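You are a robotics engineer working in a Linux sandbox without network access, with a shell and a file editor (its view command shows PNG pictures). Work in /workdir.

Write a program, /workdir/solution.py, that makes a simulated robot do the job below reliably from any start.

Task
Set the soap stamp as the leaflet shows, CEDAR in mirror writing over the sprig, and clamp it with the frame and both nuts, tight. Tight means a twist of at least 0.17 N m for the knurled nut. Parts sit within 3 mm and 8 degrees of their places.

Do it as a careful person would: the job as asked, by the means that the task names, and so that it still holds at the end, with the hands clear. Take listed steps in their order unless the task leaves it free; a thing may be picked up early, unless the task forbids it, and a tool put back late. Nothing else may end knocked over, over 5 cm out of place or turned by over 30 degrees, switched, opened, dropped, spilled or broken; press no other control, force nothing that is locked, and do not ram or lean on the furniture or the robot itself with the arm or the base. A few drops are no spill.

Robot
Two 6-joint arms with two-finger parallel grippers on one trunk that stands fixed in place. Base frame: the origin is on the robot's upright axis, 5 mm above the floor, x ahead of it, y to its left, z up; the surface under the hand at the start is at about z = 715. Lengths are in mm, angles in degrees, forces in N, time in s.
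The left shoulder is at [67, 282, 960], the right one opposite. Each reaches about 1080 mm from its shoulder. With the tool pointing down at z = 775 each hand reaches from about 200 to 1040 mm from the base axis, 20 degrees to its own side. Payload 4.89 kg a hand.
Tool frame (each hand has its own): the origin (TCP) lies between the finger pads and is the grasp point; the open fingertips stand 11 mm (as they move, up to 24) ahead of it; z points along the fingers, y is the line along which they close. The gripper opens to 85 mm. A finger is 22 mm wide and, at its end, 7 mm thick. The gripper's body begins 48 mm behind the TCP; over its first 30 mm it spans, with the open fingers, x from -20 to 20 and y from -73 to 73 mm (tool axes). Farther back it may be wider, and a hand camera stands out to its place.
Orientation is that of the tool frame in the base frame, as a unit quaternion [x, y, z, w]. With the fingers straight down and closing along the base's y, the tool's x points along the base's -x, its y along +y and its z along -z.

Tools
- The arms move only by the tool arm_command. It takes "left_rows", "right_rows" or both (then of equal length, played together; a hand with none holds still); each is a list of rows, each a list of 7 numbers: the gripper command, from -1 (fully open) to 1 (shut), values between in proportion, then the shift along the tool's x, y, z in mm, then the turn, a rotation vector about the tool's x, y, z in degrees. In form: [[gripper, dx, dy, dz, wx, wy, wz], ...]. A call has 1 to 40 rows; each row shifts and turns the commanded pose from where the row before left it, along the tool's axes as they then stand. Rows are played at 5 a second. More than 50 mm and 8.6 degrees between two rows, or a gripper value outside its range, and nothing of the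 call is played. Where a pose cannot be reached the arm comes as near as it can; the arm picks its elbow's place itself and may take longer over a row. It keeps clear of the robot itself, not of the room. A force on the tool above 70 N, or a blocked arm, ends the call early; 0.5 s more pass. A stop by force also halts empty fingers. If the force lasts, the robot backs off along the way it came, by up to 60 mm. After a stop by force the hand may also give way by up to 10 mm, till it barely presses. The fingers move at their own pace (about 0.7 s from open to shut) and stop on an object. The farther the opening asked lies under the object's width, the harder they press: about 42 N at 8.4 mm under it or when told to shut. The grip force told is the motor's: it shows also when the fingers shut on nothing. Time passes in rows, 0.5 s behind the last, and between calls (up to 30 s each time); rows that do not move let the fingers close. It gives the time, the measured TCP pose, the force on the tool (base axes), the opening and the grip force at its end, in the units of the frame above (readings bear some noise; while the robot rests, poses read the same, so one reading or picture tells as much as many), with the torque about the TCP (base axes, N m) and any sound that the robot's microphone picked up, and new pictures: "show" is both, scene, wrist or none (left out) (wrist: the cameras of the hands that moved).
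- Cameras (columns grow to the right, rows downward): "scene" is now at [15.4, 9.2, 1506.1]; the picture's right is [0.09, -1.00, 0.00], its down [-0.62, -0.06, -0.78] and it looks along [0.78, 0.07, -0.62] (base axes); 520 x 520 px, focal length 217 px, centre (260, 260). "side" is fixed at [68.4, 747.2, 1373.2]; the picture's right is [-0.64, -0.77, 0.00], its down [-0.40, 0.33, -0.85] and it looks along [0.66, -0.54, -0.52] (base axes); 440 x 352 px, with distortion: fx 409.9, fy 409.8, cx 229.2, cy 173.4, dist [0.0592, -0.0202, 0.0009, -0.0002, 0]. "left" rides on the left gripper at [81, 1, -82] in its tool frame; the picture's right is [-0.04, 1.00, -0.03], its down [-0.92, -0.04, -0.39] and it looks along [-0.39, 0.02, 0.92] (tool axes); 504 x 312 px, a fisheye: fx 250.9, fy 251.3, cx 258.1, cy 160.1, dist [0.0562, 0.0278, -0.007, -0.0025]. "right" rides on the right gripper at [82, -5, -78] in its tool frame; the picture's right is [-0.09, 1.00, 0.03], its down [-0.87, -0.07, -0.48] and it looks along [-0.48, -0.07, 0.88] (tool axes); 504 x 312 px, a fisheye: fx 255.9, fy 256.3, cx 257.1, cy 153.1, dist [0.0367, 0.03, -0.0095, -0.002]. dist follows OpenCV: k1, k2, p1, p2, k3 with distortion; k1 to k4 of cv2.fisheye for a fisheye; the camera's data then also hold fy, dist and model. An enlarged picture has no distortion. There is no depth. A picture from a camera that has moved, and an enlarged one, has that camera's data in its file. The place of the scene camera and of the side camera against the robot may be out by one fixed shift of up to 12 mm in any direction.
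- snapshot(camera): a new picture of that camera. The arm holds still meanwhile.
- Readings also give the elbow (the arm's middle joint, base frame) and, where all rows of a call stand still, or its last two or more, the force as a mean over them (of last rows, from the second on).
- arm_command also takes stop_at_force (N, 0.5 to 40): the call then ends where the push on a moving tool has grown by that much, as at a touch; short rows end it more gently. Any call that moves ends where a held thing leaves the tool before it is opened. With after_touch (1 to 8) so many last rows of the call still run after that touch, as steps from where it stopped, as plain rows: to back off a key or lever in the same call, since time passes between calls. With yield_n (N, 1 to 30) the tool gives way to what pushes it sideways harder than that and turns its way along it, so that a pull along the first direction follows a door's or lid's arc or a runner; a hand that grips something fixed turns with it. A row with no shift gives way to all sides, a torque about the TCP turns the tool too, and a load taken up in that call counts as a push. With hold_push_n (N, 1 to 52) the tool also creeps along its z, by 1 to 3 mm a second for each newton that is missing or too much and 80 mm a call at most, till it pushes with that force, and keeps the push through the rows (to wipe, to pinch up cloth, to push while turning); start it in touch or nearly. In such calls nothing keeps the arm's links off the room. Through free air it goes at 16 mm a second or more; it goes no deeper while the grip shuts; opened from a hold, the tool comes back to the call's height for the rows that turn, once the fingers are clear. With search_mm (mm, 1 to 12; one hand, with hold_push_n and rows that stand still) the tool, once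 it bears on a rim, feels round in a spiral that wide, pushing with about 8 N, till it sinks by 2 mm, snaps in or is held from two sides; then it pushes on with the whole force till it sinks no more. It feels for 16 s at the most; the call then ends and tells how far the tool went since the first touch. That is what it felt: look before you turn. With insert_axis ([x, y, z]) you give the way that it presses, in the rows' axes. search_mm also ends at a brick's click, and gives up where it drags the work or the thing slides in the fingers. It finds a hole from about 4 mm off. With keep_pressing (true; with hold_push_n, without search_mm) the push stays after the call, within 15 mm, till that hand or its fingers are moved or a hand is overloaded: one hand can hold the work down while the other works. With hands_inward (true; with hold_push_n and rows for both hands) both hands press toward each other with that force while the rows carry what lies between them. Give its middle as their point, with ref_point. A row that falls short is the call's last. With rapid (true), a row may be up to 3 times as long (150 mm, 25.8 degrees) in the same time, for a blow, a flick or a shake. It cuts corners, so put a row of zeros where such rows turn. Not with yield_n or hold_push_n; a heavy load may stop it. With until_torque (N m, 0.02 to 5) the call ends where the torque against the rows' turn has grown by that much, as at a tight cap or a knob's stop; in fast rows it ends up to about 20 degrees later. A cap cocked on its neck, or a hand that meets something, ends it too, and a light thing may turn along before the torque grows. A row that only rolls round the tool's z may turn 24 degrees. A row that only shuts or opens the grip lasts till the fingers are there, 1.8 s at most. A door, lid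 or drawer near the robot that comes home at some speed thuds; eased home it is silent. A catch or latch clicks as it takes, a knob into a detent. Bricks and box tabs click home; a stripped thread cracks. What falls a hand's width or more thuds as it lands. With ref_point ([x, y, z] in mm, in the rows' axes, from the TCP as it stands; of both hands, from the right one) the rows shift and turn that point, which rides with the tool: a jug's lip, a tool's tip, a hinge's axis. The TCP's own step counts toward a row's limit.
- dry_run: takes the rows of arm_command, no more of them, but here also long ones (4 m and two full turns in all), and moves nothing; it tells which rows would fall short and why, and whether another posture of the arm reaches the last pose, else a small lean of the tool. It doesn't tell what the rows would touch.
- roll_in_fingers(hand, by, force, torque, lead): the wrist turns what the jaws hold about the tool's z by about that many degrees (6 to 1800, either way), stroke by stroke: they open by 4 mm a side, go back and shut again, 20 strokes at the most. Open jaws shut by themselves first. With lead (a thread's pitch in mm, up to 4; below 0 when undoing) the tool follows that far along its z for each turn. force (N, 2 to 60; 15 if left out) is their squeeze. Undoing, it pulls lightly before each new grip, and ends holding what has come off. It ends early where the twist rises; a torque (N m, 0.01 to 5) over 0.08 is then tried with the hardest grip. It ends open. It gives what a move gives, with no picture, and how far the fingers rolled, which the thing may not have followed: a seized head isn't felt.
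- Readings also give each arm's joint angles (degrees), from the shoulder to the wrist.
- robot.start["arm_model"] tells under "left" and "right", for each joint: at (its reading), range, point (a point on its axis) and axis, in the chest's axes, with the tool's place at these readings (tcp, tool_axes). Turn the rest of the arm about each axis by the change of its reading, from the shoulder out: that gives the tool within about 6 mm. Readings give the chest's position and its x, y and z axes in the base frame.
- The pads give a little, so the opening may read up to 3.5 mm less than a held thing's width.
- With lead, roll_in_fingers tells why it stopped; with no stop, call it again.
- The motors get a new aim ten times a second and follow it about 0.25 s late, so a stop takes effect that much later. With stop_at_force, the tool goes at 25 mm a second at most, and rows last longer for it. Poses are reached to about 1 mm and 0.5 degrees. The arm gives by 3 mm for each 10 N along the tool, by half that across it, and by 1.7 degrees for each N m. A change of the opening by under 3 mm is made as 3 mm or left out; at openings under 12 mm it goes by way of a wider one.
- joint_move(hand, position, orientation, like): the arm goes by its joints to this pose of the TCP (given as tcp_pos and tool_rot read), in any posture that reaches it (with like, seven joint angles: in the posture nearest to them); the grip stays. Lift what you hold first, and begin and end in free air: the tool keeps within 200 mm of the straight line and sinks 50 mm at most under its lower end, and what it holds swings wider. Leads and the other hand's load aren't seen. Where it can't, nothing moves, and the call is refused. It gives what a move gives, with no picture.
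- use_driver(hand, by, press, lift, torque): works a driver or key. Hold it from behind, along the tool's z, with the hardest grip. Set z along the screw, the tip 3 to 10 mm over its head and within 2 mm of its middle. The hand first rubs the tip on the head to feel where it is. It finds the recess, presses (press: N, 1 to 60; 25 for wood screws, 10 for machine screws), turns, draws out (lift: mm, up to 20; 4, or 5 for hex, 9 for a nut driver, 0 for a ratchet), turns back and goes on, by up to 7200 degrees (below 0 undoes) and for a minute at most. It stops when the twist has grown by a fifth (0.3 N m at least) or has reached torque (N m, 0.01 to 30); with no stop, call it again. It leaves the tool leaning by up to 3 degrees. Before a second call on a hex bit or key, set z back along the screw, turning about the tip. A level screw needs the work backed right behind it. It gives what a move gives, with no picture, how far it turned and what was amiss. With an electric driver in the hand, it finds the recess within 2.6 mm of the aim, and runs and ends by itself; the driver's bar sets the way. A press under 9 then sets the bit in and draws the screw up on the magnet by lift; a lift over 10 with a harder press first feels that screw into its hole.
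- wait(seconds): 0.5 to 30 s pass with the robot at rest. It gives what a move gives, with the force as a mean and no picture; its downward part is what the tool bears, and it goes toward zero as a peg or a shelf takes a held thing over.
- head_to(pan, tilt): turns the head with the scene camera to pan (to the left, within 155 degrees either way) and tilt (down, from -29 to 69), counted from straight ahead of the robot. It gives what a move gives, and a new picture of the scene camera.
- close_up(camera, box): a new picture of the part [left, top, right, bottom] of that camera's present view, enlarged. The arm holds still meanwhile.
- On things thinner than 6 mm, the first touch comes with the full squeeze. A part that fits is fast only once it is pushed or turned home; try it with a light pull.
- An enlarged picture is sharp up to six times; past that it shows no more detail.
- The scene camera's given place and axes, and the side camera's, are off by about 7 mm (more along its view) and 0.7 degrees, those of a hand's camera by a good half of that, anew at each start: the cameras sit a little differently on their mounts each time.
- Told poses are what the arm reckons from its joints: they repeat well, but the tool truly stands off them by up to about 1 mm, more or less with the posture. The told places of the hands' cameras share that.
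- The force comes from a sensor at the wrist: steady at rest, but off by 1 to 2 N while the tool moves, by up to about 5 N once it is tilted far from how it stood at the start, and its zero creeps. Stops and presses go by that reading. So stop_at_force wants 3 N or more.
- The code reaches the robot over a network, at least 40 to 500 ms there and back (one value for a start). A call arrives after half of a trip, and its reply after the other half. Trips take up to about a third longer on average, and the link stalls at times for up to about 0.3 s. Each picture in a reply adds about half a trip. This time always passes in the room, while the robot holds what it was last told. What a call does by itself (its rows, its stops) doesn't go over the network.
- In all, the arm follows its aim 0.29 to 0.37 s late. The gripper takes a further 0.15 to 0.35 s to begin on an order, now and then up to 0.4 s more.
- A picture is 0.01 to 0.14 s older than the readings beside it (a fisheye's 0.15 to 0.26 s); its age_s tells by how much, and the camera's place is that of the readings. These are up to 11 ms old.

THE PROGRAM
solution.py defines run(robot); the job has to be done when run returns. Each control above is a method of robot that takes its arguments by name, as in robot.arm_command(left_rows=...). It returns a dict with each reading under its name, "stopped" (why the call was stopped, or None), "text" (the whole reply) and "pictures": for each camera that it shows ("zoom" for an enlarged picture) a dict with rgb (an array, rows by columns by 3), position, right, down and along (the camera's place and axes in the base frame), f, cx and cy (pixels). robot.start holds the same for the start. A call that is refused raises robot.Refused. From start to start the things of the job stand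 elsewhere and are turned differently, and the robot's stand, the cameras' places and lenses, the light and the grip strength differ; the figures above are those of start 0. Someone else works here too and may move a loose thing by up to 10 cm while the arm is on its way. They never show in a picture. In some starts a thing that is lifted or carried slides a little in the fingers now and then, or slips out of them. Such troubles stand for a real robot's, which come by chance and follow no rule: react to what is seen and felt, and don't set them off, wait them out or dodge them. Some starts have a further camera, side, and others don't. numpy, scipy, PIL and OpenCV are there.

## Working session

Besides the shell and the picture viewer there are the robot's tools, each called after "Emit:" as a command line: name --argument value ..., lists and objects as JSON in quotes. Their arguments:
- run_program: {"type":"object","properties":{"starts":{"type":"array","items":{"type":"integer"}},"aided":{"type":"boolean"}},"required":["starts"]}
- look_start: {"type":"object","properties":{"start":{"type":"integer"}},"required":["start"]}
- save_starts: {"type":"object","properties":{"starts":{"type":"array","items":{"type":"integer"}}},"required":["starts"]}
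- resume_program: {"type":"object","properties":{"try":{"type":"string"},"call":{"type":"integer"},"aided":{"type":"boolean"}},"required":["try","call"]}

Start 0 reads:
time_s: 0.0
left_tcp_pos: [569.1, 312.2, 991.0]
left_tool_rot: [0.0, 1.0, 0.0, 0.0]
left_wrist_force: [0.5, 0.3, 0.2]
left_moment: [-0.04, 0.07, 0.0]
left_finger_gap: 85.1
left_finger_force: 0.1
left_joint angles: [-3.0, 5.5, 0.0, 107.0, 112.5, 90.0, -2.9]
left_elbow: [101.0, 414.9, 1383.1]
right_tcp_pos: [539.6, -151.8, 977.1]
right_tool_rot: [0.0, 1.0, 0.0, 0.0]
right_wrist_force: [-0.1, -0.1, -0.1]
right_moment: [0.02, -0.01, -0.01]
right_finger_gap: 85.1
right_finger_force: 0.1
right_joint angles: [15.1, 10.1, 0.0, 103.9, 114.0, 90.0, 15.1]
right_elbow: [130.1, -393.8, 1378.0]
chest position: [-0.0, 0.0, 960.0]
chest axes: [[1.0, 0.0, 0.0], [0.0, 1.0, 0.0], [0.0, 0.0, 1.0]]
head pan, tilt: [5.2, 38.4]
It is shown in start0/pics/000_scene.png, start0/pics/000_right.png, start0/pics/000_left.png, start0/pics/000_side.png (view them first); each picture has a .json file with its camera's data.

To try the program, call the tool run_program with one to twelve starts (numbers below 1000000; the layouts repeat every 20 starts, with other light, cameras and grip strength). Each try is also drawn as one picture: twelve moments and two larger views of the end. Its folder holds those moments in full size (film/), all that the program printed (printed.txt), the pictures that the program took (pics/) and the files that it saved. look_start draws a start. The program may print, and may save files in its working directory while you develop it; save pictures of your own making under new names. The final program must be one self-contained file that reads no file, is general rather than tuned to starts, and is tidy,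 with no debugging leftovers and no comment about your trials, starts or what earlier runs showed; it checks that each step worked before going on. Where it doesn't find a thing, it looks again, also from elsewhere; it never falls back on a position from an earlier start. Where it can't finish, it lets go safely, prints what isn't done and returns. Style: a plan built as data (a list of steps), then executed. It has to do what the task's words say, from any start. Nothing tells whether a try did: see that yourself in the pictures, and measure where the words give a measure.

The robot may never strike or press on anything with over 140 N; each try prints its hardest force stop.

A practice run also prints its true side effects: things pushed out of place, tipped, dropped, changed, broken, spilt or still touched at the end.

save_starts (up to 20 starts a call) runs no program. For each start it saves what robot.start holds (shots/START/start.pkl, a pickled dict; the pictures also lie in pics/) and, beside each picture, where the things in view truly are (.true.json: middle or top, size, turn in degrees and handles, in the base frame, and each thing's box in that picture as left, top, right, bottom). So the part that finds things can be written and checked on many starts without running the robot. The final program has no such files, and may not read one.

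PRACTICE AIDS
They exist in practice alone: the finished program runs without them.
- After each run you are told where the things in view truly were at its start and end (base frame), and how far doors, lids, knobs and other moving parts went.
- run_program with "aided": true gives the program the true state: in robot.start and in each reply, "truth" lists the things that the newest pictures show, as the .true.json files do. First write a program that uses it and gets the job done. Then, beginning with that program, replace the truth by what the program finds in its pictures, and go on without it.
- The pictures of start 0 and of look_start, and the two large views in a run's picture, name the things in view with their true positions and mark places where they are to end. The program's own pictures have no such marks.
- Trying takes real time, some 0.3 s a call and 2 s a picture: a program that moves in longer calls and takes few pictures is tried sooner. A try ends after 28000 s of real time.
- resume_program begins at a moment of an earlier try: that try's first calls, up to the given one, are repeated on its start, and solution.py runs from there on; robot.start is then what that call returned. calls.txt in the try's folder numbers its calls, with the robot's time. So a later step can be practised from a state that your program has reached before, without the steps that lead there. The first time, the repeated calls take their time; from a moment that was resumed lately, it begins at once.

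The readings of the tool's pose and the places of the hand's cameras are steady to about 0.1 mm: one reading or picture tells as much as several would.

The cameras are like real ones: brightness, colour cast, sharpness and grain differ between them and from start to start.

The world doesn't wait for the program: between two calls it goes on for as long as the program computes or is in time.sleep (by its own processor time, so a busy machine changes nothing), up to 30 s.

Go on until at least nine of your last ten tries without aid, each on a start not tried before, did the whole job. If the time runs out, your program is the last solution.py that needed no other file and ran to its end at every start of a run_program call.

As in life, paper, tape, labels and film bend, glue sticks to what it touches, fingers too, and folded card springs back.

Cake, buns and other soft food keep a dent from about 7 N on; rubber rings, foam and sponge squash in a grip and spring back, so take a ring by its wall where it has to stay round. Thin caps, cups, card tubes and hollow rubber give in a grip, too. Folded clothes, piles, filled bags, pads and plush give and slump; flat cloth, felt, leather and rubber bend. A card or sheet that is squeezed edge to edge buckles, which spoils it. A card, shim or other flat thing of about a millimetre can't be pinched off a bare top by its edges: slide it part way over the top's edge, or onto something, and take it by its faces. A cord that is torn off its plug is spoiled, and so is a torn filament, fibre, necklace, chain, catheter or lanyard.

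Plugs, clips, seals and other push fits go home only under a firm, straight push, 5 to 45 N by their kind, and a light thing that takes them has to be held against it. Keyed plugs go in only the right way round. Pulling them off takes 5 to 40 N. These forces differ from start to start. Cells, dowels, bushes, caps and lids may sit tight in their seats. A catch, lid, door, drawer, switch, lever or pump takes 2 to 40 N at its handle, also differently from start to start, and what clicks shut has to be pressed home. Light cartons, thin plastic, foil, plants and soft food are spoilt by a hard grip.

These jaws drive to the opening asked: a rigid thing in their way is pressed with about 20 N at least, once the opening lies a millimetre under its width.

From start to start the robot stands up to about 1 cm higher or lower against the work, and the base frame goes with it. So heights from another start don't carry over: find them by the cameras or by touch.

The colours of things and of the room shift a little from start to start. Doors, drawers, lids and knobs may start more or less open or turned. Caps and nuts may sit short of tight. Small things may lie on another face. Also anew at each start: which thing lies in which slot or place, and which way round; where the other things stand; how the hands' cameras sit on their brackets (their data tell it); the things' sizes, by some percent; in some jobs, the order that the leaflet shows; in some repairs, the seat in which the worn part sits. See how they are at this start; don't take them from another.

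```bash
cd /workdir && ls -laR . | head -50 && cat start0/pics/*.json
```

```text
.:
total 16
drwxr-xr-x  4 agent agent 4096 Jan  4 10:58 .
drwxr-xr-x 22 root  root  4096 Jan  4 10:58 ..
drwxr-xr-x  2 agent agent 4096 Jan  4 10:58 pics
drwxr-xr-x  3 agent agent 4096 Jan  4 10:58 start0

./pics:
total 8
drwxr-xr-x 2 agent agent 4096 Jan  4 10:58 .
drwxr-xr-x 4 agent agent 4096 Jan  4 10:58 ..

./start0:
total 12
drwxr-xr-x 3 agent agent 4096 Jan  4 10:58 .
drwxr-xr-x 4 agent agent 4096 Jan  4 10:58 ..
drwxr-xr-x 2 agent agent 4096 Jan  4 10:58 pics

./start0/pics:
total 1160
drwxr-xr-x 2 agent agent   4096 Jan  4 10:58 .
drwxr-xr-x 3 agent agent   4096 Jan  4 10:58 ..
-rw-r--r-- 1 agent agent    270 Jan  1  1970 000_left.json
-rw-r--r-- 1 agent agent 259491 Jan  1  1970 000_left.png
-rw-r--r-- 1 agent agent    272 Jan  1  1970 000_right.json
-rw-r--r-- 1 agent agent 230696 Jan  1  1970 000_right.png
-rw-r--r-- 1 agent agent    193 Jan  1  1970 000_scene.json
-rw-r--r-- 1 agent agent 404624 Jan  1  1970 000_scene.png
-rw-r--r-- 1 agent agent    274 Jan  1  1970 000_side.json
-rw-r--r-- 1 agent agent 260243 Jan  1  1970 000_side.png
{"position": [489.0, 312.9, 1073.8], "right": [0.0343, 0.9989, 0.0326], "down": [0.92, -0.0443, 0.3893], "along": [0.3903, 0.0166, -0.9206], "f": 250.9, "cx": 258.1, "cy": 160.1, "fy": 251.3, "dist": [0.0562, 0.0278, -0.007, -0.0025], "model": "fisheye", "age_s": 0.159}{"position": [458.4, -157.5, 1054.5], "right": [0.093, 0.9953, -0.0285], "down": [0.8741, -0.0679, 0.4811], "along": [0.4768, -0.0697, -0.8762], "f": 255.9, "cx": 257.1, "cy": 153.1, "fy": 256.3, "dist": [0.0367, 0.03, -0.0095, -0.002], "model": "fisheye", "age_s": 0.223}{"position": [15.4, 9.2, 1506.1], "right": [0.0907, -0.9959, 0.0], "down": [-0.6187, -0.0564, -0.7836], "along":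 [0.7804, 0.0711, -0.6212], "f": 216.7, "cx": 260.0, "cy": 260.0, "age_s": 0.093}{"position": [68.4, 747.2, 1373.2], "right": [-0.6374, -0.7705, 0.0], "down": [-0.4013, 0.332, -0.8536], "along": [0.6578, -0.5441, -0.5209], "f": 409.9, "cx": 229.2, "cy": 173.4, "fy": 409.8, "dist": [0.0592, -0.0202, 0.0009, -0.0002, 0], "model": "radial", "age_s": 0.092}
```

View /workdir/start0/pics/000_scene.png

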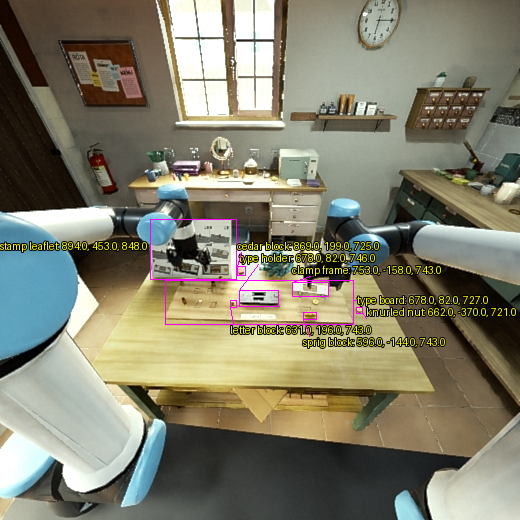

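View /workdir/start0/pics/000_right.png

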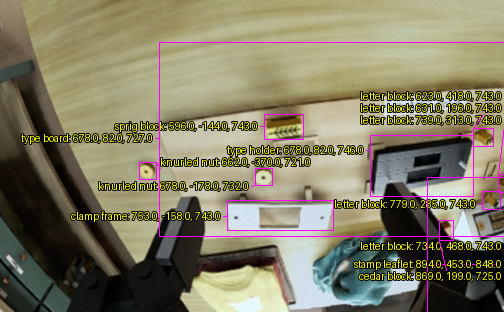

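View /workdir/start0/pics/000_left.png

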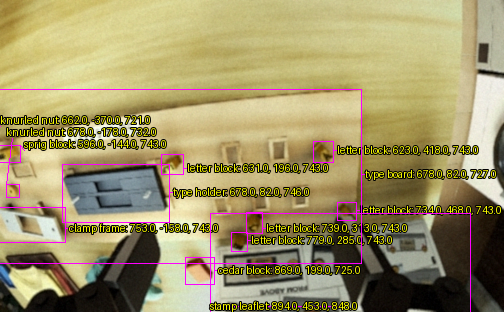

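View /workdir/start0/pics/000_side.png

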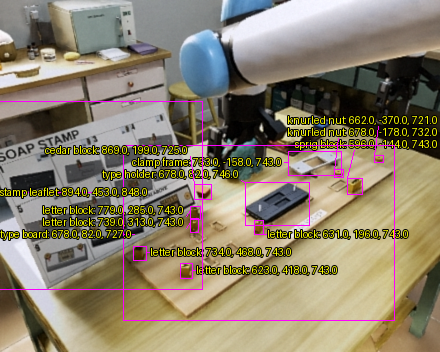

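Emit:
save_starts --starts '[0,1,2,3,4,5,6,7,8,9]'

```text
shots/0: start.pkl, pics/000_scene.true.json, pics/000_right.true.json, pics/000_left.true.json, pics/000_side.true.json
shots/1: start.pkl, pics/000_scene.true.json, pics/000_right.true.json, pics/000_left.true.json, pics/000_side.true.json
shots/2: start.pkl, pics/000_scene.true.json, pics/000_right.true.json, pics/000_left.true.json, pics/000_side.true.json
shots/3: start.pkl, pics/000_scene.true.json, pics/000_right.true.json, pics/000_left.true.json, pics/000_side.true.json
shots/4: start.pkl, pics/000_scene.true.json, pics/000_right.true.json, pics/000_left.true.json, pics/000_side.true.json
shots/5: start.pkl, pics/000_scene.true.json, pics/000_right.true.json, pics/000_left.true.json, pics/000_side.true.json
shots/6: start.pkl, pics/000_scene.true.json, pics/000_right.true.json, pics/000_left.true.json, pics/000_side.true.json
shots/7: start.pkl, pics/000_scene.true.json, pics/000_right.true.json, pics/000_left.true.json, pics/000_side.true.json
shots/8: start.pkl, pics/000_scene.true.json, pics/000_right.true.json, pics/000_left.true.json, pics/000_side.true.json
shots/9: start.pkl, pics/000_scene.true.json, pics/000_right.true.json, pics/000_left.true.json, pics/000_side.true.json
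```

```bash
cd /workdir && nproc && free -g && python3 -c "import cv2, scipy, numpy, PIL; print(cv2.__version__, scipy.__version__, numpy.__version__, PIL.__version__)"; python3 --version; pip list 2>/dev/null | head -50
```

```text
2
               total        used        free      shared  buff/cache   available
Mem:               3           0           3           0           0           3
Swap:              0           0           0
4.12.0 1.16.1 2.3.5 12.3.0
Python 3.13.15
```

Emit:
save_starts --starts '[10,11,12,13,14,15,16,17,18,19]'

```text
shots/10: start.pkl, pics/000_scene.true.json, pics/000_right.true.json, pics/000_left.true.json, pics/000_side.true.json
shots/11: start.pkl, pics/000_scene.true.json, pics/000_right.true.json, pics/000_left.true.json, pics/000_side.true.json
shots/12: start.pkl, pics/000_scene.true.json, pics/000_right.true.json, pics/000_left.true.json, pics/000_side.true.json
shots/13: start.pkl, pics/000_scene.true.json, pics/000_right.true.json, pics/000_left.true.json, pics/000_side.true.json
shots/14: start.pkl, pics/000_scene.true.json, pics/000_right.true.json, pics/000_left.true.json, pics/000_side.true.json
shots/15: start.pkl, pics/000_scene.true.json, pics/000_right.true.json, pics/000_left.true.json, pics/000_side.true.json
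shots/16: start.pkl, pics/000_scene.true.json, pics/000_right.true.json, pics/000_left.true.json, pics/000_side.true.json
shots/17: start.pkl, pics/000_scene.true.json, pics/000_right.true.json, pics/000_left.true.json, pics/000_side.true.json
shots/18: start.pkl, pics/000_scene.true.json, pics/000_right.true.json, pics/000_left.true.json, pics/000_side.true.json
shots/19: start.pkl, pics/000_scene.true.json, pics/000_right.true.json, pics/000_left.true.json, pics/000_side.true.json
```

```bash
cd /workdir && ls shots/0/pics; cat shots/0/pics/000_scene.true.json; echo; python3 -c "
import pickle
d=pickle.load(open('shots/0/start.pkl','rb'))
for k,v in d.items():
    if k=='pictures':
        for c,p in v.items(): print(c,{a:(b if a!='rgb' else b.shape) for a,b in p.items()})
    else: print(k,':',v)
"
```

```text
000_left.json
000_left.png
000_left.true.json
000_right.json
000_right.png
000_right.true.json
000_scene.json
000_scene.png
000_scene.true.json
000_side.json
000_side.png
000_side.true.json
{"time_s": 0.0, "things": [{"name": "letter block", "centre": [739.0, 313.0, 743.0], "size": [13.0, 24.0, 31.0], "yaw": -144.0, "tilt": 0, "foot_top_z": [727.0, 759.0]}, {"name": "letter block", "centre": [631.0, 196.0, 743.0], "size": [13.0, 24.0, 31.0], "yaw": -161.0, "tilt": 0, "foot_top_z": [727.0, 759.0], "box": [230, 300, 236, 307]}, {"name": "letter block", "centre": [734.0, 468.0, 743.0], "size": [13.0, 24.0, 31.0], "yaw": -46.0, "tilt": 0, "foot_top_z": [727.0, 759.0]}, {"name": "letter block", "centre": [623.0, 418.0, 743.0], "size": [13.0, 24.0, 31.0], "yaw": 136.0, "tilt": 0, "foot_top_z": [727.0, 759.0]}, {"name": "letter block", "centre": [779.0, 285.0, 743.0], "size": [13.0, 24.0, 31.0], "yaw": -27.0, "tilt": 0, "foot_top_z": [727.0, 759.0]}, {"name": "sprig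 block", "centre": [596.0, -144.0, 743.0], "size": [49.0, 20.0, 31.0], "yaw": -85.0, "tilt": 0, "foot_top_z": [727.0, 759.0], "box": [303, 312, 316, 319]}, {"name": "clamp frame", "centre": [753.0, -158.0, 743.0], "size": [167.0, 57.0, 8.0], "yaw": 85.0, "tilt": 0, "foot_top_z": [739.0, 747.0], "box": [292, 282, 328, 296]}, {"name": "knurled nut", "centre": [678.0, -178.0, 732.0], "size": [25.0, 25.0, 11.0], "yaw": 179.0, "tilt": 0, "foot_top_z": [727.0, 738.0]}, {"name": "knurled nut", "centre": [662.0, -370.0, 721.0], "size": [25.0, 25.0, 11.0], "yaw": 157.0, "tilt": 0, "foot_top_z": [715.0, 726.0], "box": [356, 307, 362, 313]}, {"name": "type holder", "centre": [678.0, 82.0, 746.0], "size": [177.0, 75.0, 37.0], "yaw": -86.0, "tilt": 0, "foot_top_z": [727.0, 764.0], "box": [239, 290, 278, 306]}, {"name": "type board", "centre": [678.0, 82.0, 727.0], "size": [806.0, 236.0, 24.0], "yaw": -86.0, "tilt": 0, "foot_top_z": [715.0, 739.0], "box": [165, 280, 353, 324]}, {"name": "stamp leaflet", "centre": [894.0, 453.0, 848.0], "size": [420.0, 193.0, 265.0], "yaw": -86.0, "tilt": 0, "foot_top_z": [715.0, 981.0], "box": [150, 219, 236, 279]}, {"name": "cedar block", "centre": [869.0, 199.0, 725.0], "size": [34.0, 51.0, 20.0], "yaw": 113.0, "tilt": 0, "foot_top_z": [715.0, 736.0], "box": [237, 266, 245, 275]}]}
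stopped : None
text : time_s: 0.0
left_tcp_pos: [569.1, 312.2, 991.0]
left_tool_rot: [0.0, 1.0, 0.0, 0.0]
left_wrist_force: [0.5, 0.3, 0.2]
left_moment: [-0.04, 0.07, 0.0]
left_finger_gap: 85.1
left_finger_force: 0.1
left_joint angles: [-3.0, 5.5, 0.0, 107.0, 112.5, 90.0, -2.9]
left_elbow: [101.0, 414.9, 1383.1]
right_tcp_pos: [539.6, -151.8, 977.1]
right_tool_rot: [0.0, 1.0, 0.0, 0.0]
right_wrist_force: [-0.1, -0.1, -0.1]
right_moment: [0.02, -0.01, -0.01]
right_finger_gap: 85.1
right_finger_force: 0.1
right_joint angles: [15.1, 10.1, 0.0, 103.9, 114.0, 90.0, 15.1]
right_elbow: [130.1, -393.8, 1378.0]
chest position: [-0.0, 0.0, 960.0]
chest axes: [[1.0, 0.0, 0.0], [0.0, 1.0, 0.0], [0.0, 0.0, 1.0]]
head pan, tilt: [5.2, 38.4]
time_s : 0.0
left_tcp_pos : [569.1, 312.2, 991.0]
left_tool_rot : [0.0, 1.0, 0.0, 0.0]
left_wrist_force : [0.5, 0.3, 0.2]
left_moment : [-0.04, 0.07, 0.0]
left_finger_gap : 85.1
left_finger_force : 0.1
left_joint angles : [-3.0, 5.5, 0.0, 107.0, 112.5, 90.0, -2.9]
left_elbow : [101.0, 414.9, 1383.1]
right_tcp_pos : [539.6, -151.8, 977.1]
right_tool_rot : [0.0, 1.0, 0.0, 0.0]
right_wrist_force : [-0.1, -0.1, -0.1]
right_moment : [0.02, -0.01, -0.01]
right_finger_gap : 85.1
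right_finger_force : 0.1
right_joint angles : [15.1, 10.1, 0.0, 103.9, 114.0, 90.0, 15.1]
right_elbow : [130.1, -393.8, 1378.0]
chest position : [-0.0, 0.0, 960.0]
chest axes : [[1.0, 0.0, 0.0], [0.0, 1.0, 0.0], [0.0, 0.0, 1.0]]
head pan, tilt : [5.2, 38.4]
scene {'position': array([  15.4,    9.2, 1506.1]), 'right': array([ 0.0907, -0.9959,  0.    ]), 'down': array([-0.6187, -0.0564, -0.7836]), 'along': array([ 0.7804,  0.0711, -0.6212]), 'f': 216.7, 'cx': 260.0, 'cy': 260.0, 'age_s': 0.093, 'rgb': (520, 520, 3)}
right {'position': array([ 458.4, -157.5, 1054.5]), 'right': array([ 0.093 ,  0.9953, -0.0285]), 'down': array([ 0.8741, -0.0679,  0.4811]), 'along': array([ 0.4768, -0.0697, -0.8762]), 'f': 255.9, 'cx': 257.1, 'cy': 153.1, 'fy': 256.3, 'dist': array([ 0.0367,  0.03  , -0.0095, -0.002 ]), 'model': 'fisheye', 'age_s': 0.223, 'rgb': (312, 504, 3)}
left {'position': array([ 489. ,  312.9, 1073.8]), 'right': array([0.0343, 0.9989, 0.0326]), 'down': array([ 0.92  , -0.0443,  0.3893]), 'along': array([ 0.3903,  0.0166, -0.9206]), 'f': 250.9, 'cx': 258.1, 'cy': 160.1, 'fy': 251.3, 'dist': array([ 0.0562,  0.0278, -0.007 , -0.0025]), 'model': 'fisheye', 'age_s': 0.159, 'rgb': (312, 504, 3)}
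side {'position': array([  68.4,  747.2, 1373.2]), 'right': array([-0.6374, -0.7705,  0.    ]), 'down': array([-0.4013,  0.332 , -0.8536]), 'along': array([ 0.6578, -0.5441, -0.5209]), 'f': 409.9, 'cx': 229.2, 'cy': 173.4, 'fy': 409.8, 'dist': array([ 0.0592, -0.0202,  0.0009, -0.0002,  0.    ]), 'model': 'radial', 'age_s': 0.092, 'rgb': (352, 440, 3)}
arm_model : {'left': {'at': [-2.97, 5.48, 0.01, 107.02, 112.5, 89.98, -2.92], 'range': [[-170.0, 170.0], [-95.0, 112.0], [0.0, 0.0], [2.0, 164.0], [-66.0, 273.0], [-170.0, 170.0], [-175.0, 175.0]], 'point': [[60.0, 420.0, 0.0], [67.1, 282.2, 0.0], [67.1, 282.2, 0.0], [100.9, 415.1, 423.1], [462.6, 433.9, 273.0], [469.1, 307.0, 273.0], [569.0, 312.2, 173.0]], 'axis': [[0.0, 0.0, -1.0], [-0.0518, 0.9987, 0.0], [0.0, 0.0, 0.0], [-0.0518, 0.9987, 0.0], [0.0518, -0.9987, 0.0], [0.9987, 0.0518, -0.0001], [0.0001, 0.0004, 1.0]], 'slides': [False, False, False, False, False, False, False], 'tcp': [569.0, 312.1, 31.0], 'tool_axes': [[-1.0, -0.0009, 0.0001], [-0.0009, 1.0, -0.0004], [-0.0001, -0.0004, -1.0]]}, 'right': {'at': [15.09, 10.1, 0.0, 103.88, 113.98, 89.98, 15.09], 'range': [[-170.0, 170.0], [-95.0, 112.0], [0.0, 0.0], [2.0, 164.0], [-66.0, 273.0], [-170.0, 170.0], [-175.0, 175.0]], 'point': [[60.0, -420.0, 0.0], [24.1, -286.8, 0.0], [24.1, -286.8, 0.0], [130.1, -393.8, 418.4], [475.9, -300.6, 259.1], [442.9, -178.0, 259.1], [539.4, -151.9, 159.1]], 'axis': [[0.0, 0.0, 1.0], [-0.2603, 0.9655, 0.0], [0.0, 0.0, 0.0], [-0.2603, 0.9655, 0.0], [0.2603, -0.9655, 0.0], [-0.9655, -0.2603, -0.0001], [0.0, 0.0004, -1.0]], 'slides': [False, False, False, False, False, False, False], 'tcp': [539.4, -151.8, 17.1], 'tool_axes': [[-1.0, 0.0, 0.0], [0.0, 1.0, 0.0004], [0.0, 0.0004, -1.0]]}}
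```

```bash
cd /workdir && cat > tools_truth.py <<'EOF'
import json,pickle,numpy as np
def truth(s):
    out=[]
    for c in ['scene','left','right','side']:
        try: d=json.load(open(f'shots/{s}/pics/000_{c}.true.json'))
        except Exception: continue
        for t in d['things']:
            if not any(o['name']==t['name'] and o['centre']==t['centre'] for o in out): out.append(t)
    return out
if __name__=='__main__':
  for s in range(20):
    d=pickle.load(open(f'shots/{s}/start.pkl','rb'))
    print('---',s,d['left_tcp_pos'],d['right_tcp_pos'],d['head pan, tilt'],list(d['pictures']))
    T=truth(s)
    h=[t for t in T if t['name']=='type holder'][0]
    a=np.radians(h['yaw']);R=np.array([[np.cos(a),np.sin(a)],[-np.sin(a),np.cos(a)]])
    for t in T:
        rel=R@(np.array(t['centre'][:2])-h['centre'][:2])
        print('  ',t['name'][:8],[int(x) for x in t['centre']],[int(x) for x in t['size']],int(t['yaw']),t['tilt'] or '', 'rel',rel.round().astype(int), {k:v for k,v in t.items() if k not in('name','centre','size','yaw','tilt','foot_top_z','box')} or '')
EOF
python3 tools_truth.py | head -100
```

```text
--- 0 [569.1, 312.2, 991.0] [539.6, -151.8, 977.1] [5.2, 38.4] ['scene', 'right', 'left', 'side']
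   letter b [739, 313, 743] [13, 24, 31] -144  rel [-226   77] 
   letter b [631, 196, 743] [13, 24, 31] -161  rel [-117  -39] 
   letter b [734, 468, 743] [13, 24, 31] -46  rel [-381   83] 
   letter b [623, 418, 743] [13, 24, 31] 136  rel [-339  -31] 
   letter b [779, 285, 743] [13, 24, 31] -27  rel [-195  115] 
   sprig bl [596, -144, 743] [49, 20, 31] -85  rel [220 -98] 
   clamp fr [753, -158, 743] [167, 57, 8] 85  rel [245  58] 
   knurled  [678, -178, 732] [25, 25, 11] 179  rel [259 -18] 
   knurled  [662, -370, 721] [25, 25, 11] 157  rel [450 -47] 
   type hol [678, 82, 746] [177, 75, 37] -86  rel [0 0] 
   type boa [678, 82, 727] [806, 236, 24] -86  rel [0 0] 
   stamp le [894, 453, 848] [420, 193, 265] -86  rel [-355  241] 
   cedar bl [869, 199, 725] [34, 51, 20] 113  rel [-103  199] 
--- 1 [653.9, 297.3, 1025.5] [524.6, -197.1, 1048.1] [2.0, 38.7] ['scene', 'right', 'left', 'side']
   letter b [966, 279, 749] [13, 24, 32] 153  rel [-221  113] 
   letter b [858, 407, 749] [13, 24, 32] -36  rel [-361   21] 
   letter b [923, 392, 749] [13, 24, 32] -71  rel [-338   84] 
   letter b [776, 285, 749] [13, 24, 32] -104  rel [-250  -75] 
   letter b [946, 326, 740] [13, 24, 32] 22 90 rel [-270   99] 
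   sprig bl [776, -231, 744] [49, 20, 32] -34 19 rel [ 262 -138] 
   clamp fr [936, -197, 749] [168, 57, 8] -44  rel [248  25] 
   knurled  [869, -318, 739] [25, 25, 11] 64  rel [360 -56] 
   knurled  [813, -270, 739] [25, 25, 11] 168  rel [ 305 -106] 
   type hol [881, 46, 752] [178, 75, 38] -83  rel [0 0] 
--- 2 [609.9, 244.4, 1030.0] [649.7, -359.5, 1037.6] [-1.0, 35.7] ['scene', 'right', 'left', 'side']
   letter b [917, 113, 740] [13, 24, 32] -117  rel [-215   68] 
   letter b [748, 118, 740] [13, 24, 32] 58  rel [-226 -101] 
   letter b [919, 260, 740] [13, 24, 32] 23  rel [-362   75] 
   letter b [781, 211, 740] [13, 24, 32] -141  rel [-317  -65] 
   letter b [940, 197, 740] [13, 24, 32] 94  rel [-298   93] 
   sprig bl [773, -452, 740] [50, 20, 32] 50  rel [345 -96] 
   clamp fr [895, -354, 740] [169, 58, 8] 86  rel [251  29] 
   knurled  [685, -361, 718] [25, 25, 11] 122  rel [ 251 -181] 
   knurled  [801, -362, 730] [25, 25, 11] -28  rel [256 -65] 
   type hol [857, -104, 743] [179, 76, 38] -88  rel [0 0] 
--- 3 [544.7, 313.9, 997.5] [698.6, -262.0, 1004.3] [-0.4, 45.7] ['scene', 'right', 'left', 'side']
   letter b [928, 227, 741] [13, 24, 32] -45  rel [-207   58] 
   letter b [822, 202, 741] [13, 24, 32] -120  rel [-177  -46] 
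   letter b [900, 387, 741] [13, 24, 32] 40  rel [-366   22] 
   letter b [840, 346, 741] [13, 24, 32] 31  rel [-322  -36] 
   letter b [980, 241, 741] [13, 24, 32] 168  rel [-224  109] 
   sprig bl [681, -348, 722] [50, 20, 32] 126 98 rel [ 380 -158] 
   clamp fr [909, -222, 741] [169, 58, 8] 128  rel [242  63] 
   knurled  [740, -193, 730] [25, 25, 11] 172  rel [ 222 -108] 
   knurled  [812, -355, 730] [25, 25, 11] 172  rel [380 -27] 
   type hol [859, 23, 743] [179, 76, 38] -93  rel [0 0] 
   type boa [859, 23, 725] [815, 238, 24] -93  rel [0 0] 
--- 4 [567.8, 255.3, 1035.4] [535.0, -167.1, 1007.0] [3.9, 42.8] ['scene', 'right', 'left', 'side']
   letter b [805, 185, 742] [12, 22, 30] -54  rel [-143  109] 
   letter b [726, 162, 742] [12, 22, 30] 147  rel [-130   28] 
   letter b [761, 335, 742] [12, 22, 30] -44  rel [-297   84] 
   letter b [626, 382, 742] [12, 22, 30] 37  rel [-360  -44] 
   letter b [786, 245, 742] [12, 22, 30] -18  rel [-205   98] 
   sprig bl [602, -241, 731] [46, 19, 30] -17  rel [ 255 -144] 
   clamp fr [776, -192, 742] [157, 54, 7] 113  rel [228  34] 
   knurled  [739, -387, 721] [23, 23, 10] 99  rel [417 -26] 
   knurled  [658, -324, 732] [23, 23, 10] -176  rel [345 -99] 
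   type hol [714, 30, 744] [167, 70, 35] -83  rel [0 0] 
   type boa [714, 30, 727] [759, 222, 22] -83  rel [0 0] 
   stamp le [919, 421, 848] [420, 193, 265] -83  rel [-363  251] 
--- 5 [615.4, 213.9, 1006.8] [514.0, -223.0, 1043.1] [-5.3, 34.2] ['scene', 'right', 'left', 'side']
   letter b [860, 296, 740] [12, 23, 30] 119  rel [-340   73] 
   letter b [689, 88, 740] [12, 23, 30] -75  rel [-116  -76] 
   letter b [866, 241, 740] [12, 23, 30] 165  rel [-286   85] 
   letter b [766, 321, 740] [12, 23, 30] -92  rel [-356  -23] 
   letter b [870, 131, 740] [12, 23, 30] -63  rel [-177  100] 
   sprig bl [638, -351, 740] [47, 19, 30] -129  rel [326 -80] 
   clamp fr [775, -276, 740] [161, 55, 8] -96  rel [237  48] 
   knurled  [606, -395, 730] [24, 24, 10] -41  rel [ 373 -108] 
   knurled  [592, -316, 719] [24, 24, 10] 83  rel [ 296 -130] 
   type hol [752, -35, 743] [171, 72, 36] -96  rel [0 0] 
   type boa [752, -35, 725] [777, 228, 23] -96  rel [0 0] 
--- 6 [516.5, 217.6, 1004.3] [541.7, -251.4, 994.7] [-0.6, 43.7] ['scene', 'right', 'left', 'side']Traceback (most recent call last):
  File "/workdir/tools_truth.py", line 15, in <module>
    h=[t for t in T if t['name']=='type holder'][0]
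      ~~~~~~~~~~~~~~~~~~~~~~~~~~~~~~~~~~~~~~~~~~^^^
IndexError: list index out of range
```

```bash
cd /workdir && python3 -c "
from PIL import Image
W=Image.new('RGB',(4*400,5*240))
for s in range(20):
    im=Image.open(f'shots/{s}/pics/000_scene.png'); print(im.size, Image.open(f'shots/{s}/pics/000_left.png').size,end=';')
    im=im.crop((110,200,410,380)).resize((400,240),Image.LANCZOS)
    W.paste(im,((s%4)*400,(s//4)*240))
W.save('pics/all_scene.png')
"
```

```text
(520, 520) (504, 312);(520, 520) (504, 312);(520, 520) (504, 312);(520, 520) (504, 312);(520, 520) (504, 312);(520, 520) (504, 312);(520, 520) (504, 312);(520, 520) (504, 312);(520, 520) (504, 312);(520, 520) (504, 312);(520, 520) (504, 312);(520, 520) (504, 312);(520, 520) (504, 312);(520, 520) (504, 312);(520, 520) (504, 312);(520, 520) (504, 312);(520, 520) (504, 312);(520, 520) (504, 312);(520, 520) (504, 312);(520, 520) (504, 312);
```

View /workdir/pics/all_scene.png

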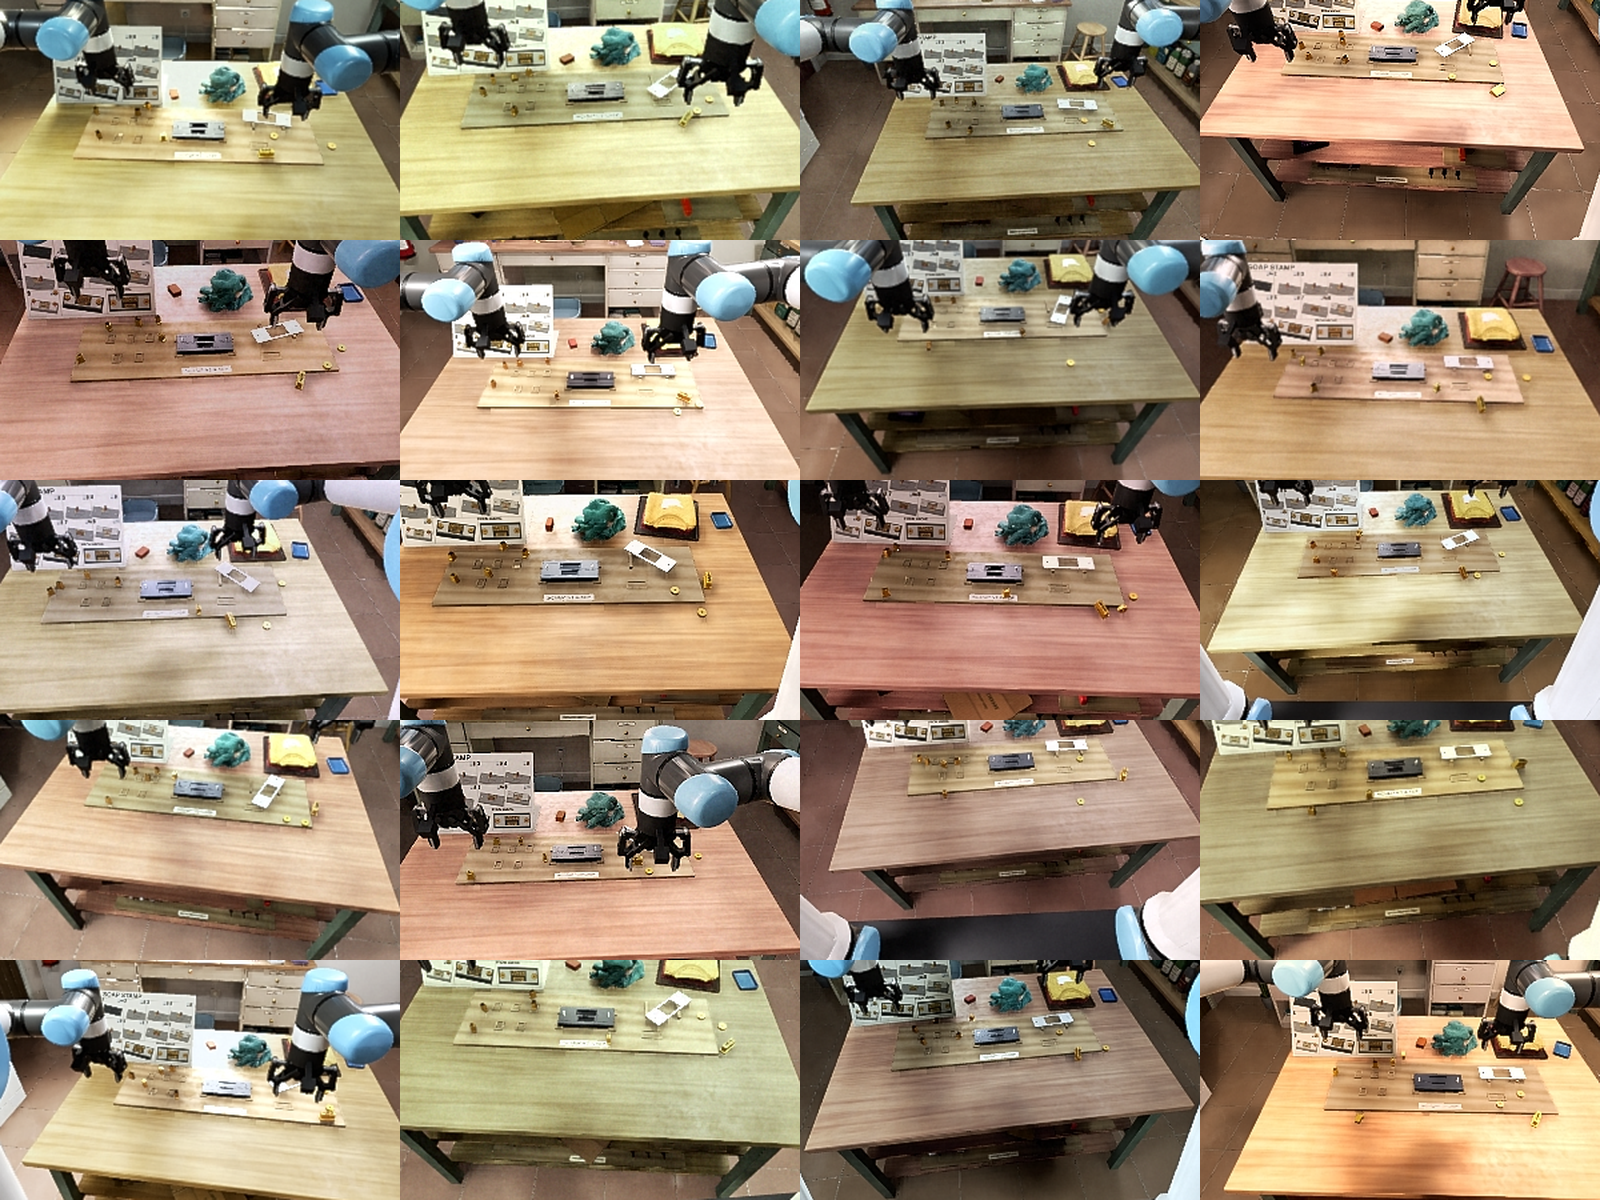

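```bash
cd /workdir && cat > /tmp/t.py <<'EOF'
import sys; sys.path.insert(0,'/workdir')
from tools_truth import *
for s in range(6,20):
    d=pickle.load(open(f'shots/{s}/start.pkl','rb'))
    T=truth(s)
    hh=[t for t in T if t['name'] in('type holder','type board')]
    if not hh:
        print('---',s,[(t['name'],t['centre'],t['tilt']) for t in T]); continue
    h=hh[0]
    print('---',s,h['centre'],h['size'],h['yaw'],list(d['pictures']))
    a=np.radians(h['yaw']);R=np.array([[np.cos(a),np.sin(a)],[-np.sin(a),np.cos(a)]])
    o=[]
    for t in T:
        if t['name'][:4] in('type','stam','ceda'): continue
        rel=R@(np.array(t['centre'][:2])-h['centre'][:2])
        o.append(f"{t['name'][:2]}({rel[0]:.0f},{rel[1]:.0f},{t['centre'][2]-h['centre'][2]:.0f}) y{t['yaw']:.0f}"+(f" T{t['tilt']}" if t['tilt'] else ''))
    print('   ','; '.join(o))
EOF
python3 /tmp/t.py
```

```text
--- 6 [('letter block', [931.0, 172.0, 745.0], 0), ('letter block', [751.0, -96.0, 745.0], 0), ('letter block', [939.0, 239.0, 745.0], 0), ('letter block', [698.0, 236.0, 729.0], 98), ('letter block', [951.0, 291.0, 745.0], 0), ('sprig block', [817.0, -427.0, 740.0], 20), ('clamp frame', [876.0, -263.0, 742.0], 4), ('knurled nut', [889.0, -425.0, 724.0], 0), ('knurled nut', [623.0, -251.0, 724.0], 0)]
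--- 7 [('letter block', [948.0, 413.0, 740.0], 0), ('letter block', [821.0, -3.0, 740.0], 0), ('letter block', [890.0, 460.0, 740.0], 0), ('letter block', [771.0, 377.0, 740.0], 0), ('letter block', [924.0, 504.0, 740.0], 0), ('sprig block', [774.0, -136.0, 735.0], 16), ('clamp frame', [953.0, -105.0, 740.0], 0), ('knurled nut', [923.0, -296.0, 719.0], 0), ('knurled nut', [899.0, -167.0, 730.0], 0)]
--- 8 [730.0, -1.0, 748.0] [172.0, 73.0, 36.0] -95.0 ['scene', 'right', 'left', 'side']Traceback (most recent call last):
  File "/tmp/t.py", line 16, in <module>
    o.append(f"{t['name'][:2]}({rel[0]:.0f},{rel[1]:.0f},{t['centre'][2]-h['centre'][2]:.0f}) y{t['yaw']:.0f}"+(f" T{t['tilt']}" if t['tilt'] else ''))
                                                                                                ~^^^^^^^
KeyError: 'yaw'
```

```bash
cd /workdir && sed -i "s/y{t\['yaw'\]:.0f}\"+(f\" T{t\['tilt'\]}\" if t\['tilt'\] else '')/y{t.get('yaw',999):.0f}\"+(f\" T{t['tilt']}\" if t.get('tilt') else '')/" /tmp/t.py && python3 /tmp/t.py | tail -n +3; python3 - <<'EOF'
import sys; sys.path.insert(0,'/workdir')
from tools_truth import *
for t in truth(8): print(t)
EOF
```

```text
--- 8 [730.0, -1.0, 748.0] [172.0, 73.0, 36.0] -95.0 ['scene', 'right', 'left', 'side']
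    le(-173,44,-3) y85; le(105,-97,-3) y90; le(-287,80,-3) y131; le(-390,4,-3) y32; le(-368,32,-3) y-25; sp(204,-140,-9) y14 T16; cl(251,48,-3) y-142; kn(317,-155,-24) y164; kn(412,24,-24) y124; te(95,252,3) y999
--- 9 [723.0, -11.0, 740.0] [174.0, 74.0, 37.0] -97.0 ['scene', 'right', 'left', 'side']
    le(-386,63,-3) y64; le(-252,-10,-3) y144; le(-150,76,-3) y-114; le(-349,-31,-3) y141; le(-229,113,-3) y38; sp(420,-37,-14) y-16; cl(254,60,-3) y-138; kn(313,-78,-13) y-90; kn(379,-151,-24) y110; fo(350,297,4) y999; fo(344,290,-15) y999; li(343,290,-24) y72
--- 10 [807.0, -2.0, 742.0] [169.0, 71.0, 36.0] -93.0 ['scene', 'right', 'left', 'side']
    le(-158,72,-3) y-86; le(39,-90,-3) y15; le(-363,82,-3) y-116; le(-318,-98,-3) y-160; le(-339,108,-3) y-34; sp(311,-136,-9) y-157 T15; cl(235,47,-3) y-93; kn(417,-73,-24) y-81; kn(373,-126,-19) y-82 T90
--- 11 [723.0, -16.0, 743.0] [168.0, 71.0, 35.0] -87.0 ['scene', 'right', 'left', 'side']
    le(-344,39,-2) y56; le(-244,-106,-2) y-22; le(-167,82,-2) y78; le(-319,-43,-2) y-9; le(-160,107,-2) y-57; sp(235,-123,-6) y-162 T21; cl(255,44,-2) y117; kn(415,-25,-23) y-55; kn(288,-130,-23) y146
--- 12 [789.0, 34.0, 752.0] [175.0, 74.0, 37.0] -97.0 ['scene', 'right', 'left', 'side']
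    le(-201,36,-3) y166; le(-99,60,-3) y-115; le(-257,66,-3) y-144; le(-307,-99,-3) y-32; le(-174,80,-3) y-44; sp(418,-30,-15) y157; cl(256,24,-6) y147 T4; kn(314,-96,-14) y34; kn(373,-104,-14) y169
--- 13 [('letter block', [958.0, 450.0, 739.0], 0), ('letter block', [875.0, 204.0, 739.0], 0), ('letter block', [959.0, 390.0, 739.0], 0), ('letter block', [790.0, 426.0, 739.0], 0), ('letter block', [964.0, 305.0, 739.0], 0), ('sprig block', [863.0, -99.0, 739.0], 0), ('clamp frame', [979.0, -118.0, 739.0], 0), ('knurled nut', [910.0, -320.0, 718.0], 0), ('knurled nut', [823.0, -140.0, 729.0], 0)]
--- 14 [734.0, -73.0, 744.0] [172.0, 72.0, 36.0] -87.0 ['scene', 'right', 'left', 'side']
    le(-208,19,-3) y-173; le(-260,9,-3) y145; le(-325,32,-3) y-101; le(-254,-128,-15) y91; le(-356,51,-3) y-100; sp(417,-99,-15) y157; cl(233,65,-3) y90; kn(272,-7,-13) y56; kn(223,-202,-25) y0
--- 15 [767.0, -41.0, 743.0] [168.0, 71.0, 35.0] -88.0 ['scene', 'right', 'left', 'side']
    le(-227,90,-3) y117; le(-86,-103,-3) y12; le(-336,95,-3) y98; le(-252,-137,-14) y-9; le(-161,87,-3) y162; sp(394,-24,-6) y-70 T21; cl(234,46,-3) y-88; kn(260,-68,-12) y-68; kn(346,-165,-24) y-81; fo(345,294,6) y999; fo(339,288,-14) y999
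--- 16 [838.0, 111.0, 744.0] [178.0, 75.0, 38.0] -84.0 ['scene', 'right', 'left', 'side']
    le(-380,22,-3) y-17; le(-182,-58,-3) y-65; le(-228,86,-3) y-4; le(-316,-15,-3) y137; le(-271,65,-3) y146; sp(346,-99,-3) y101; cl(247,64,-3) y127; kn(368,37,-14) y-97; kn(366,-51,-14) y118
--- 17 [719.0, -5.0, 749.0] [172.0, 73.0, 36.0] -97.0 ['scene', 'right', 'left', 'side']
    le(-171,42,-3) y83; le(72,-87,-3) y86; le(-187,93,-3) y42; le(-339,-64,-3) y-81; le(-330,24,-3) y135; sp(421,-86,-14) y-53; cl(259,49,-3) y-51; kn(422,-4,-24) y-151; kn(358,27,-13) y71
--- 18 [779.0, -42.0, 740.0] [171.0, 72.0, 36.0] -87.0 ['scene', 'right', 'left', 'side']
    le(-318,77,-3) y-33; le(-89,126,-14) y154; le(-145,17,-3) y-113; le(-281,4,-3) y140; le(-238,141,-23) y-165 T90; sp(286,-132,-7) y-8 T19; cl(238,56,-3) y97; kn(406,-105,-24) y57; kn(251,-10,-13) y26
--- 19 [718.0, -50.0, 747.0] [170.0, 72.0, 36.0] -85.0 ['scene', 'right', 'left', 'side']
    le(-232,84,-3) y-4; le(-127,155,-19) y99 T98; le(-166,99,-3) y-79; le(-267,-147,-23) y-141 T90; le(-377,43,-3) y89; sp(304,-141,-14) y152; cl(237,47,-3) y-85; kn(200,-88,-13) y-110; kn(282,-43,-13) y-118; te(95,252,3) y999
{'name': 'letter block', 'centre': [789.0, 167.0, 745.0], 'size': [12.0, 23.0, 31.0], 'yaw': 85.0, 'tilt': 0, 'foot_top_z': [730.0, 761.0]}
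{'name': 'letter block', 'centre': [624.0, -97.0, 745.0], 'size': [12.0, 23.0, 31.0], 'yaw': 90.0, 'tilt': 0, 'foot_top_z': [730.0, 761.0]}
{'name': 'letter block', 'centre': [835.0, 278.0, 745.0], 'size': [12.0, 23.0, 31.0], 'yaw': 131.0, 'tilt': 0, 'foot_top_z': [730.0, 761.0]}
{'name': 'letter block', 'centre': [768.0, 387.0, 745.0], 'size': [12.0, 23.0, 31.0], 'yaw': 32.0, 'tilt': 0, 'foot_top_z': [730.0, 761.0], 'box': [145, 280, 152, 288]}
{'name': 'letter block', 'centre': [794.0, 363.0, 745.0], 'size': [12.0, 23.0, 31.0], 'yaw': -25.0, 'tilt': 0, 'foot_top_z': [730.0, 761.0], 'box': [152, 276, 159, 282]}
{'name': 'sprig block', 'centre': [573.0, -192.0, 739.0], 'size': [48.0, 19.0, 31.0], 'yaw': 14.0, 'tilt': 16, 'foot_top_z': [718.0, 761.0], 'box': [278, 299, 287, 312]}
{'name': 'clamp frame', 'centre': [756.0, -255.0, 745.0], 'size': [163.0, 55.0, 8.0], 'yaw': -142.0, 'tilt': 0, 'foot_top_z': [742.0, 749.0], 'box': [271, 261, 305, 284]}
{'name': 'knurled nut', 'centre': [548.0, -303.0, 724.0], 'size': [24.0, 24.0, 11.0], 'yaw': 164.0, 'tilt': 0, 'foot_top_z': [719.0, 729.0], 'box': [307, 306, 313, 313]}
{'name': 'knurled nut', 'centre': [718.0, -414.0, 724.0], 'size': [24.0, 24.0, 11.0], 'yaw': 124.0, 'tilt': 0, 'foot_top_z': [719.0, 729.0]}
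{'name': 'type holder', 'centre': [730.0, -1.0, 748.0], 'size': [172.0, 73.0, 36.0], 'yaw': -95.0, 'tilt': 0, 'foot_top_z': [730.0, 766.0], 'box': [215, 274, 254, 290]}
{'name': 'type board', 'centre': [730.0, -1.0, 730.0], 'size': [784.0, 229.0, 23.0], 'yaw': -95.0, 'tilt': 0, 'foot_top_z': [719.0, 742.0], 'box': [140, 265, 325, 308]}
{'name': 'stamp leaflet', 'centre': [999.0, 347.0, 851.0], 'size': [420.0, 193.0, 265.0], 'yaw': -95.0, 'tilt': 0, 'foot_top_z': [719.0, 984.0], 'box': [115, 204, 209, 268]}
{'name': 'teal t-shirt', 'centre': [973.0, -118.0, 751.0], 'corners': [[948.0, -211.0, 728.0], [1070.0, -182.0, 731.0], [965.0, -13.0, 720.0], [884.0, -71.0, 720.0]], 'top_z': 826.0, 'own_corners': [[1051.0, -116.0, 720.0], [990.0, -127.0, 720.0], [958.0, -26.0, 720.0], [1031.0, -194.0, 720.0]], 'lies_open': 0.2, 'neck': [897.0, -75.0, 725.0], 'box': [235, 233, 271, 262]}
```

```bash
cd /workdir && mkdir -p dev && cat > dev/base.py <<'EOF'
import numpy as np, cv2, pickle
from scipy.spatial.transform import Rotation as Rot

def down(yaw):
    """Tool axes with the fingers straight down; yaw 0 closes along base y."""
    return Rot.from_euler('z', yaw, degrees=True).as_matrix() @ np.diag([-1., 1., -1.])

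class Arm:
    def __init__(s, robot, side):
        s.robot, s.side = robot, side
        s.grip = -1.0
        s.read(robot.start)
    def read(s, r):
        s.r = r
        s.p = np.array(r[s.side + '_tcp_pos'], float)
        s.R = Rot.from_quat(r[s.side + '_tool_rot']).as_matrix()
        s.gap = r[s.side + '_finger_gap']
        s.force = np.array(r[s.side + '_wrist_force'], float)
    def rows(s, way, step=45, turn=8):
        p, R, rows = s.p, s.R, []
        for q, Q in way:
            q = np.asarray(q, float)
            w = Rot.from_matrix(R.T @ Q).as_rotvec(degrees=True)
            n = int(max(1, np.ceil(np.linalg.norm(q - p) / step), np.ceil(np.linalg.norm(w) / turn)))
            dR = Rot.from_rotvec(w / n, degrees=True).as_matrix()
            for i in range(n):
                rows.append([s.grip, *(R.T @ (q - p) / n), *(w / n)])
                R = R @ dR
            p = q
        return [[float(v) for v in r] for r in rows]
    def go(s, p, R=None, step=45, **kw):
        rows = s.rows([(p, s.R if R is None else R)], step)
        while rows:
            s.read(s.robot.arm_command(**{s.side + '_rows': rows[:40]}, **kw))
            rows = rows[40:]
        return s.r
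EOF
cat dev/base.py > solution.py; cat >> solution.py <<'EOF'

def run(robot):
    L, R = Arm(robot, 'left'), Arm(robot, 'right')
    L.go([450, 600, 1000], down(0))
    r = robot.snapshot(camera='scene')
    print(r['text'])
    r = robot.close_up(camera='scene', box=[148, 210, 238, 285])
    print(r['text']); print({k: (v if k != 'rgb' else v.shape) for k, v in r['pictures']['zoom'].items()})
    r = R.go([660, 82, 860], down(0), show='wrist')
    print(r['text'])
    r = robot.close_up(camera='right', box=[130, 60, 390, 260])
    print(r['text']); print({k: (v if k != 'rgb' else v.shape) for k, v in r['pictures']['zoom'].items()})
    r = robot.close_up(camera='right', box=[0, 0, 504, 312])
    print({k: (v if k != 'rgb' else v.shape) for k, v in r['pictures']['zoom'].items()})
    r = R.go([660, -160, 860], down(0), show='wrist')
    r = robot.close_up(camera='right', box=[100, 0, 412, 312])
    Q = down(0) @ Rot.from_euler('y', -35, degrees=True).as_matrix()
    r = L.go([700, 440, 950], Q, show='wrist')
    r = robot.close_up(camera='left', box=[80, 20, 260, 160])
    r = robot.close_up(camera='left', box=[250, 20, 430, 160])
    r = robot.close_up(camera='left', box=[80, 130, 260, 270])
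    r = robot.close_up(camera='left', box=[250, 130, 430, 270])
    r = L.go([740, 300, 860], down(0), show='wrist')
    r = robot.close_up(camera='left', box=[190, 100, 330, 240])
EOF
```

```text
(no output)
```

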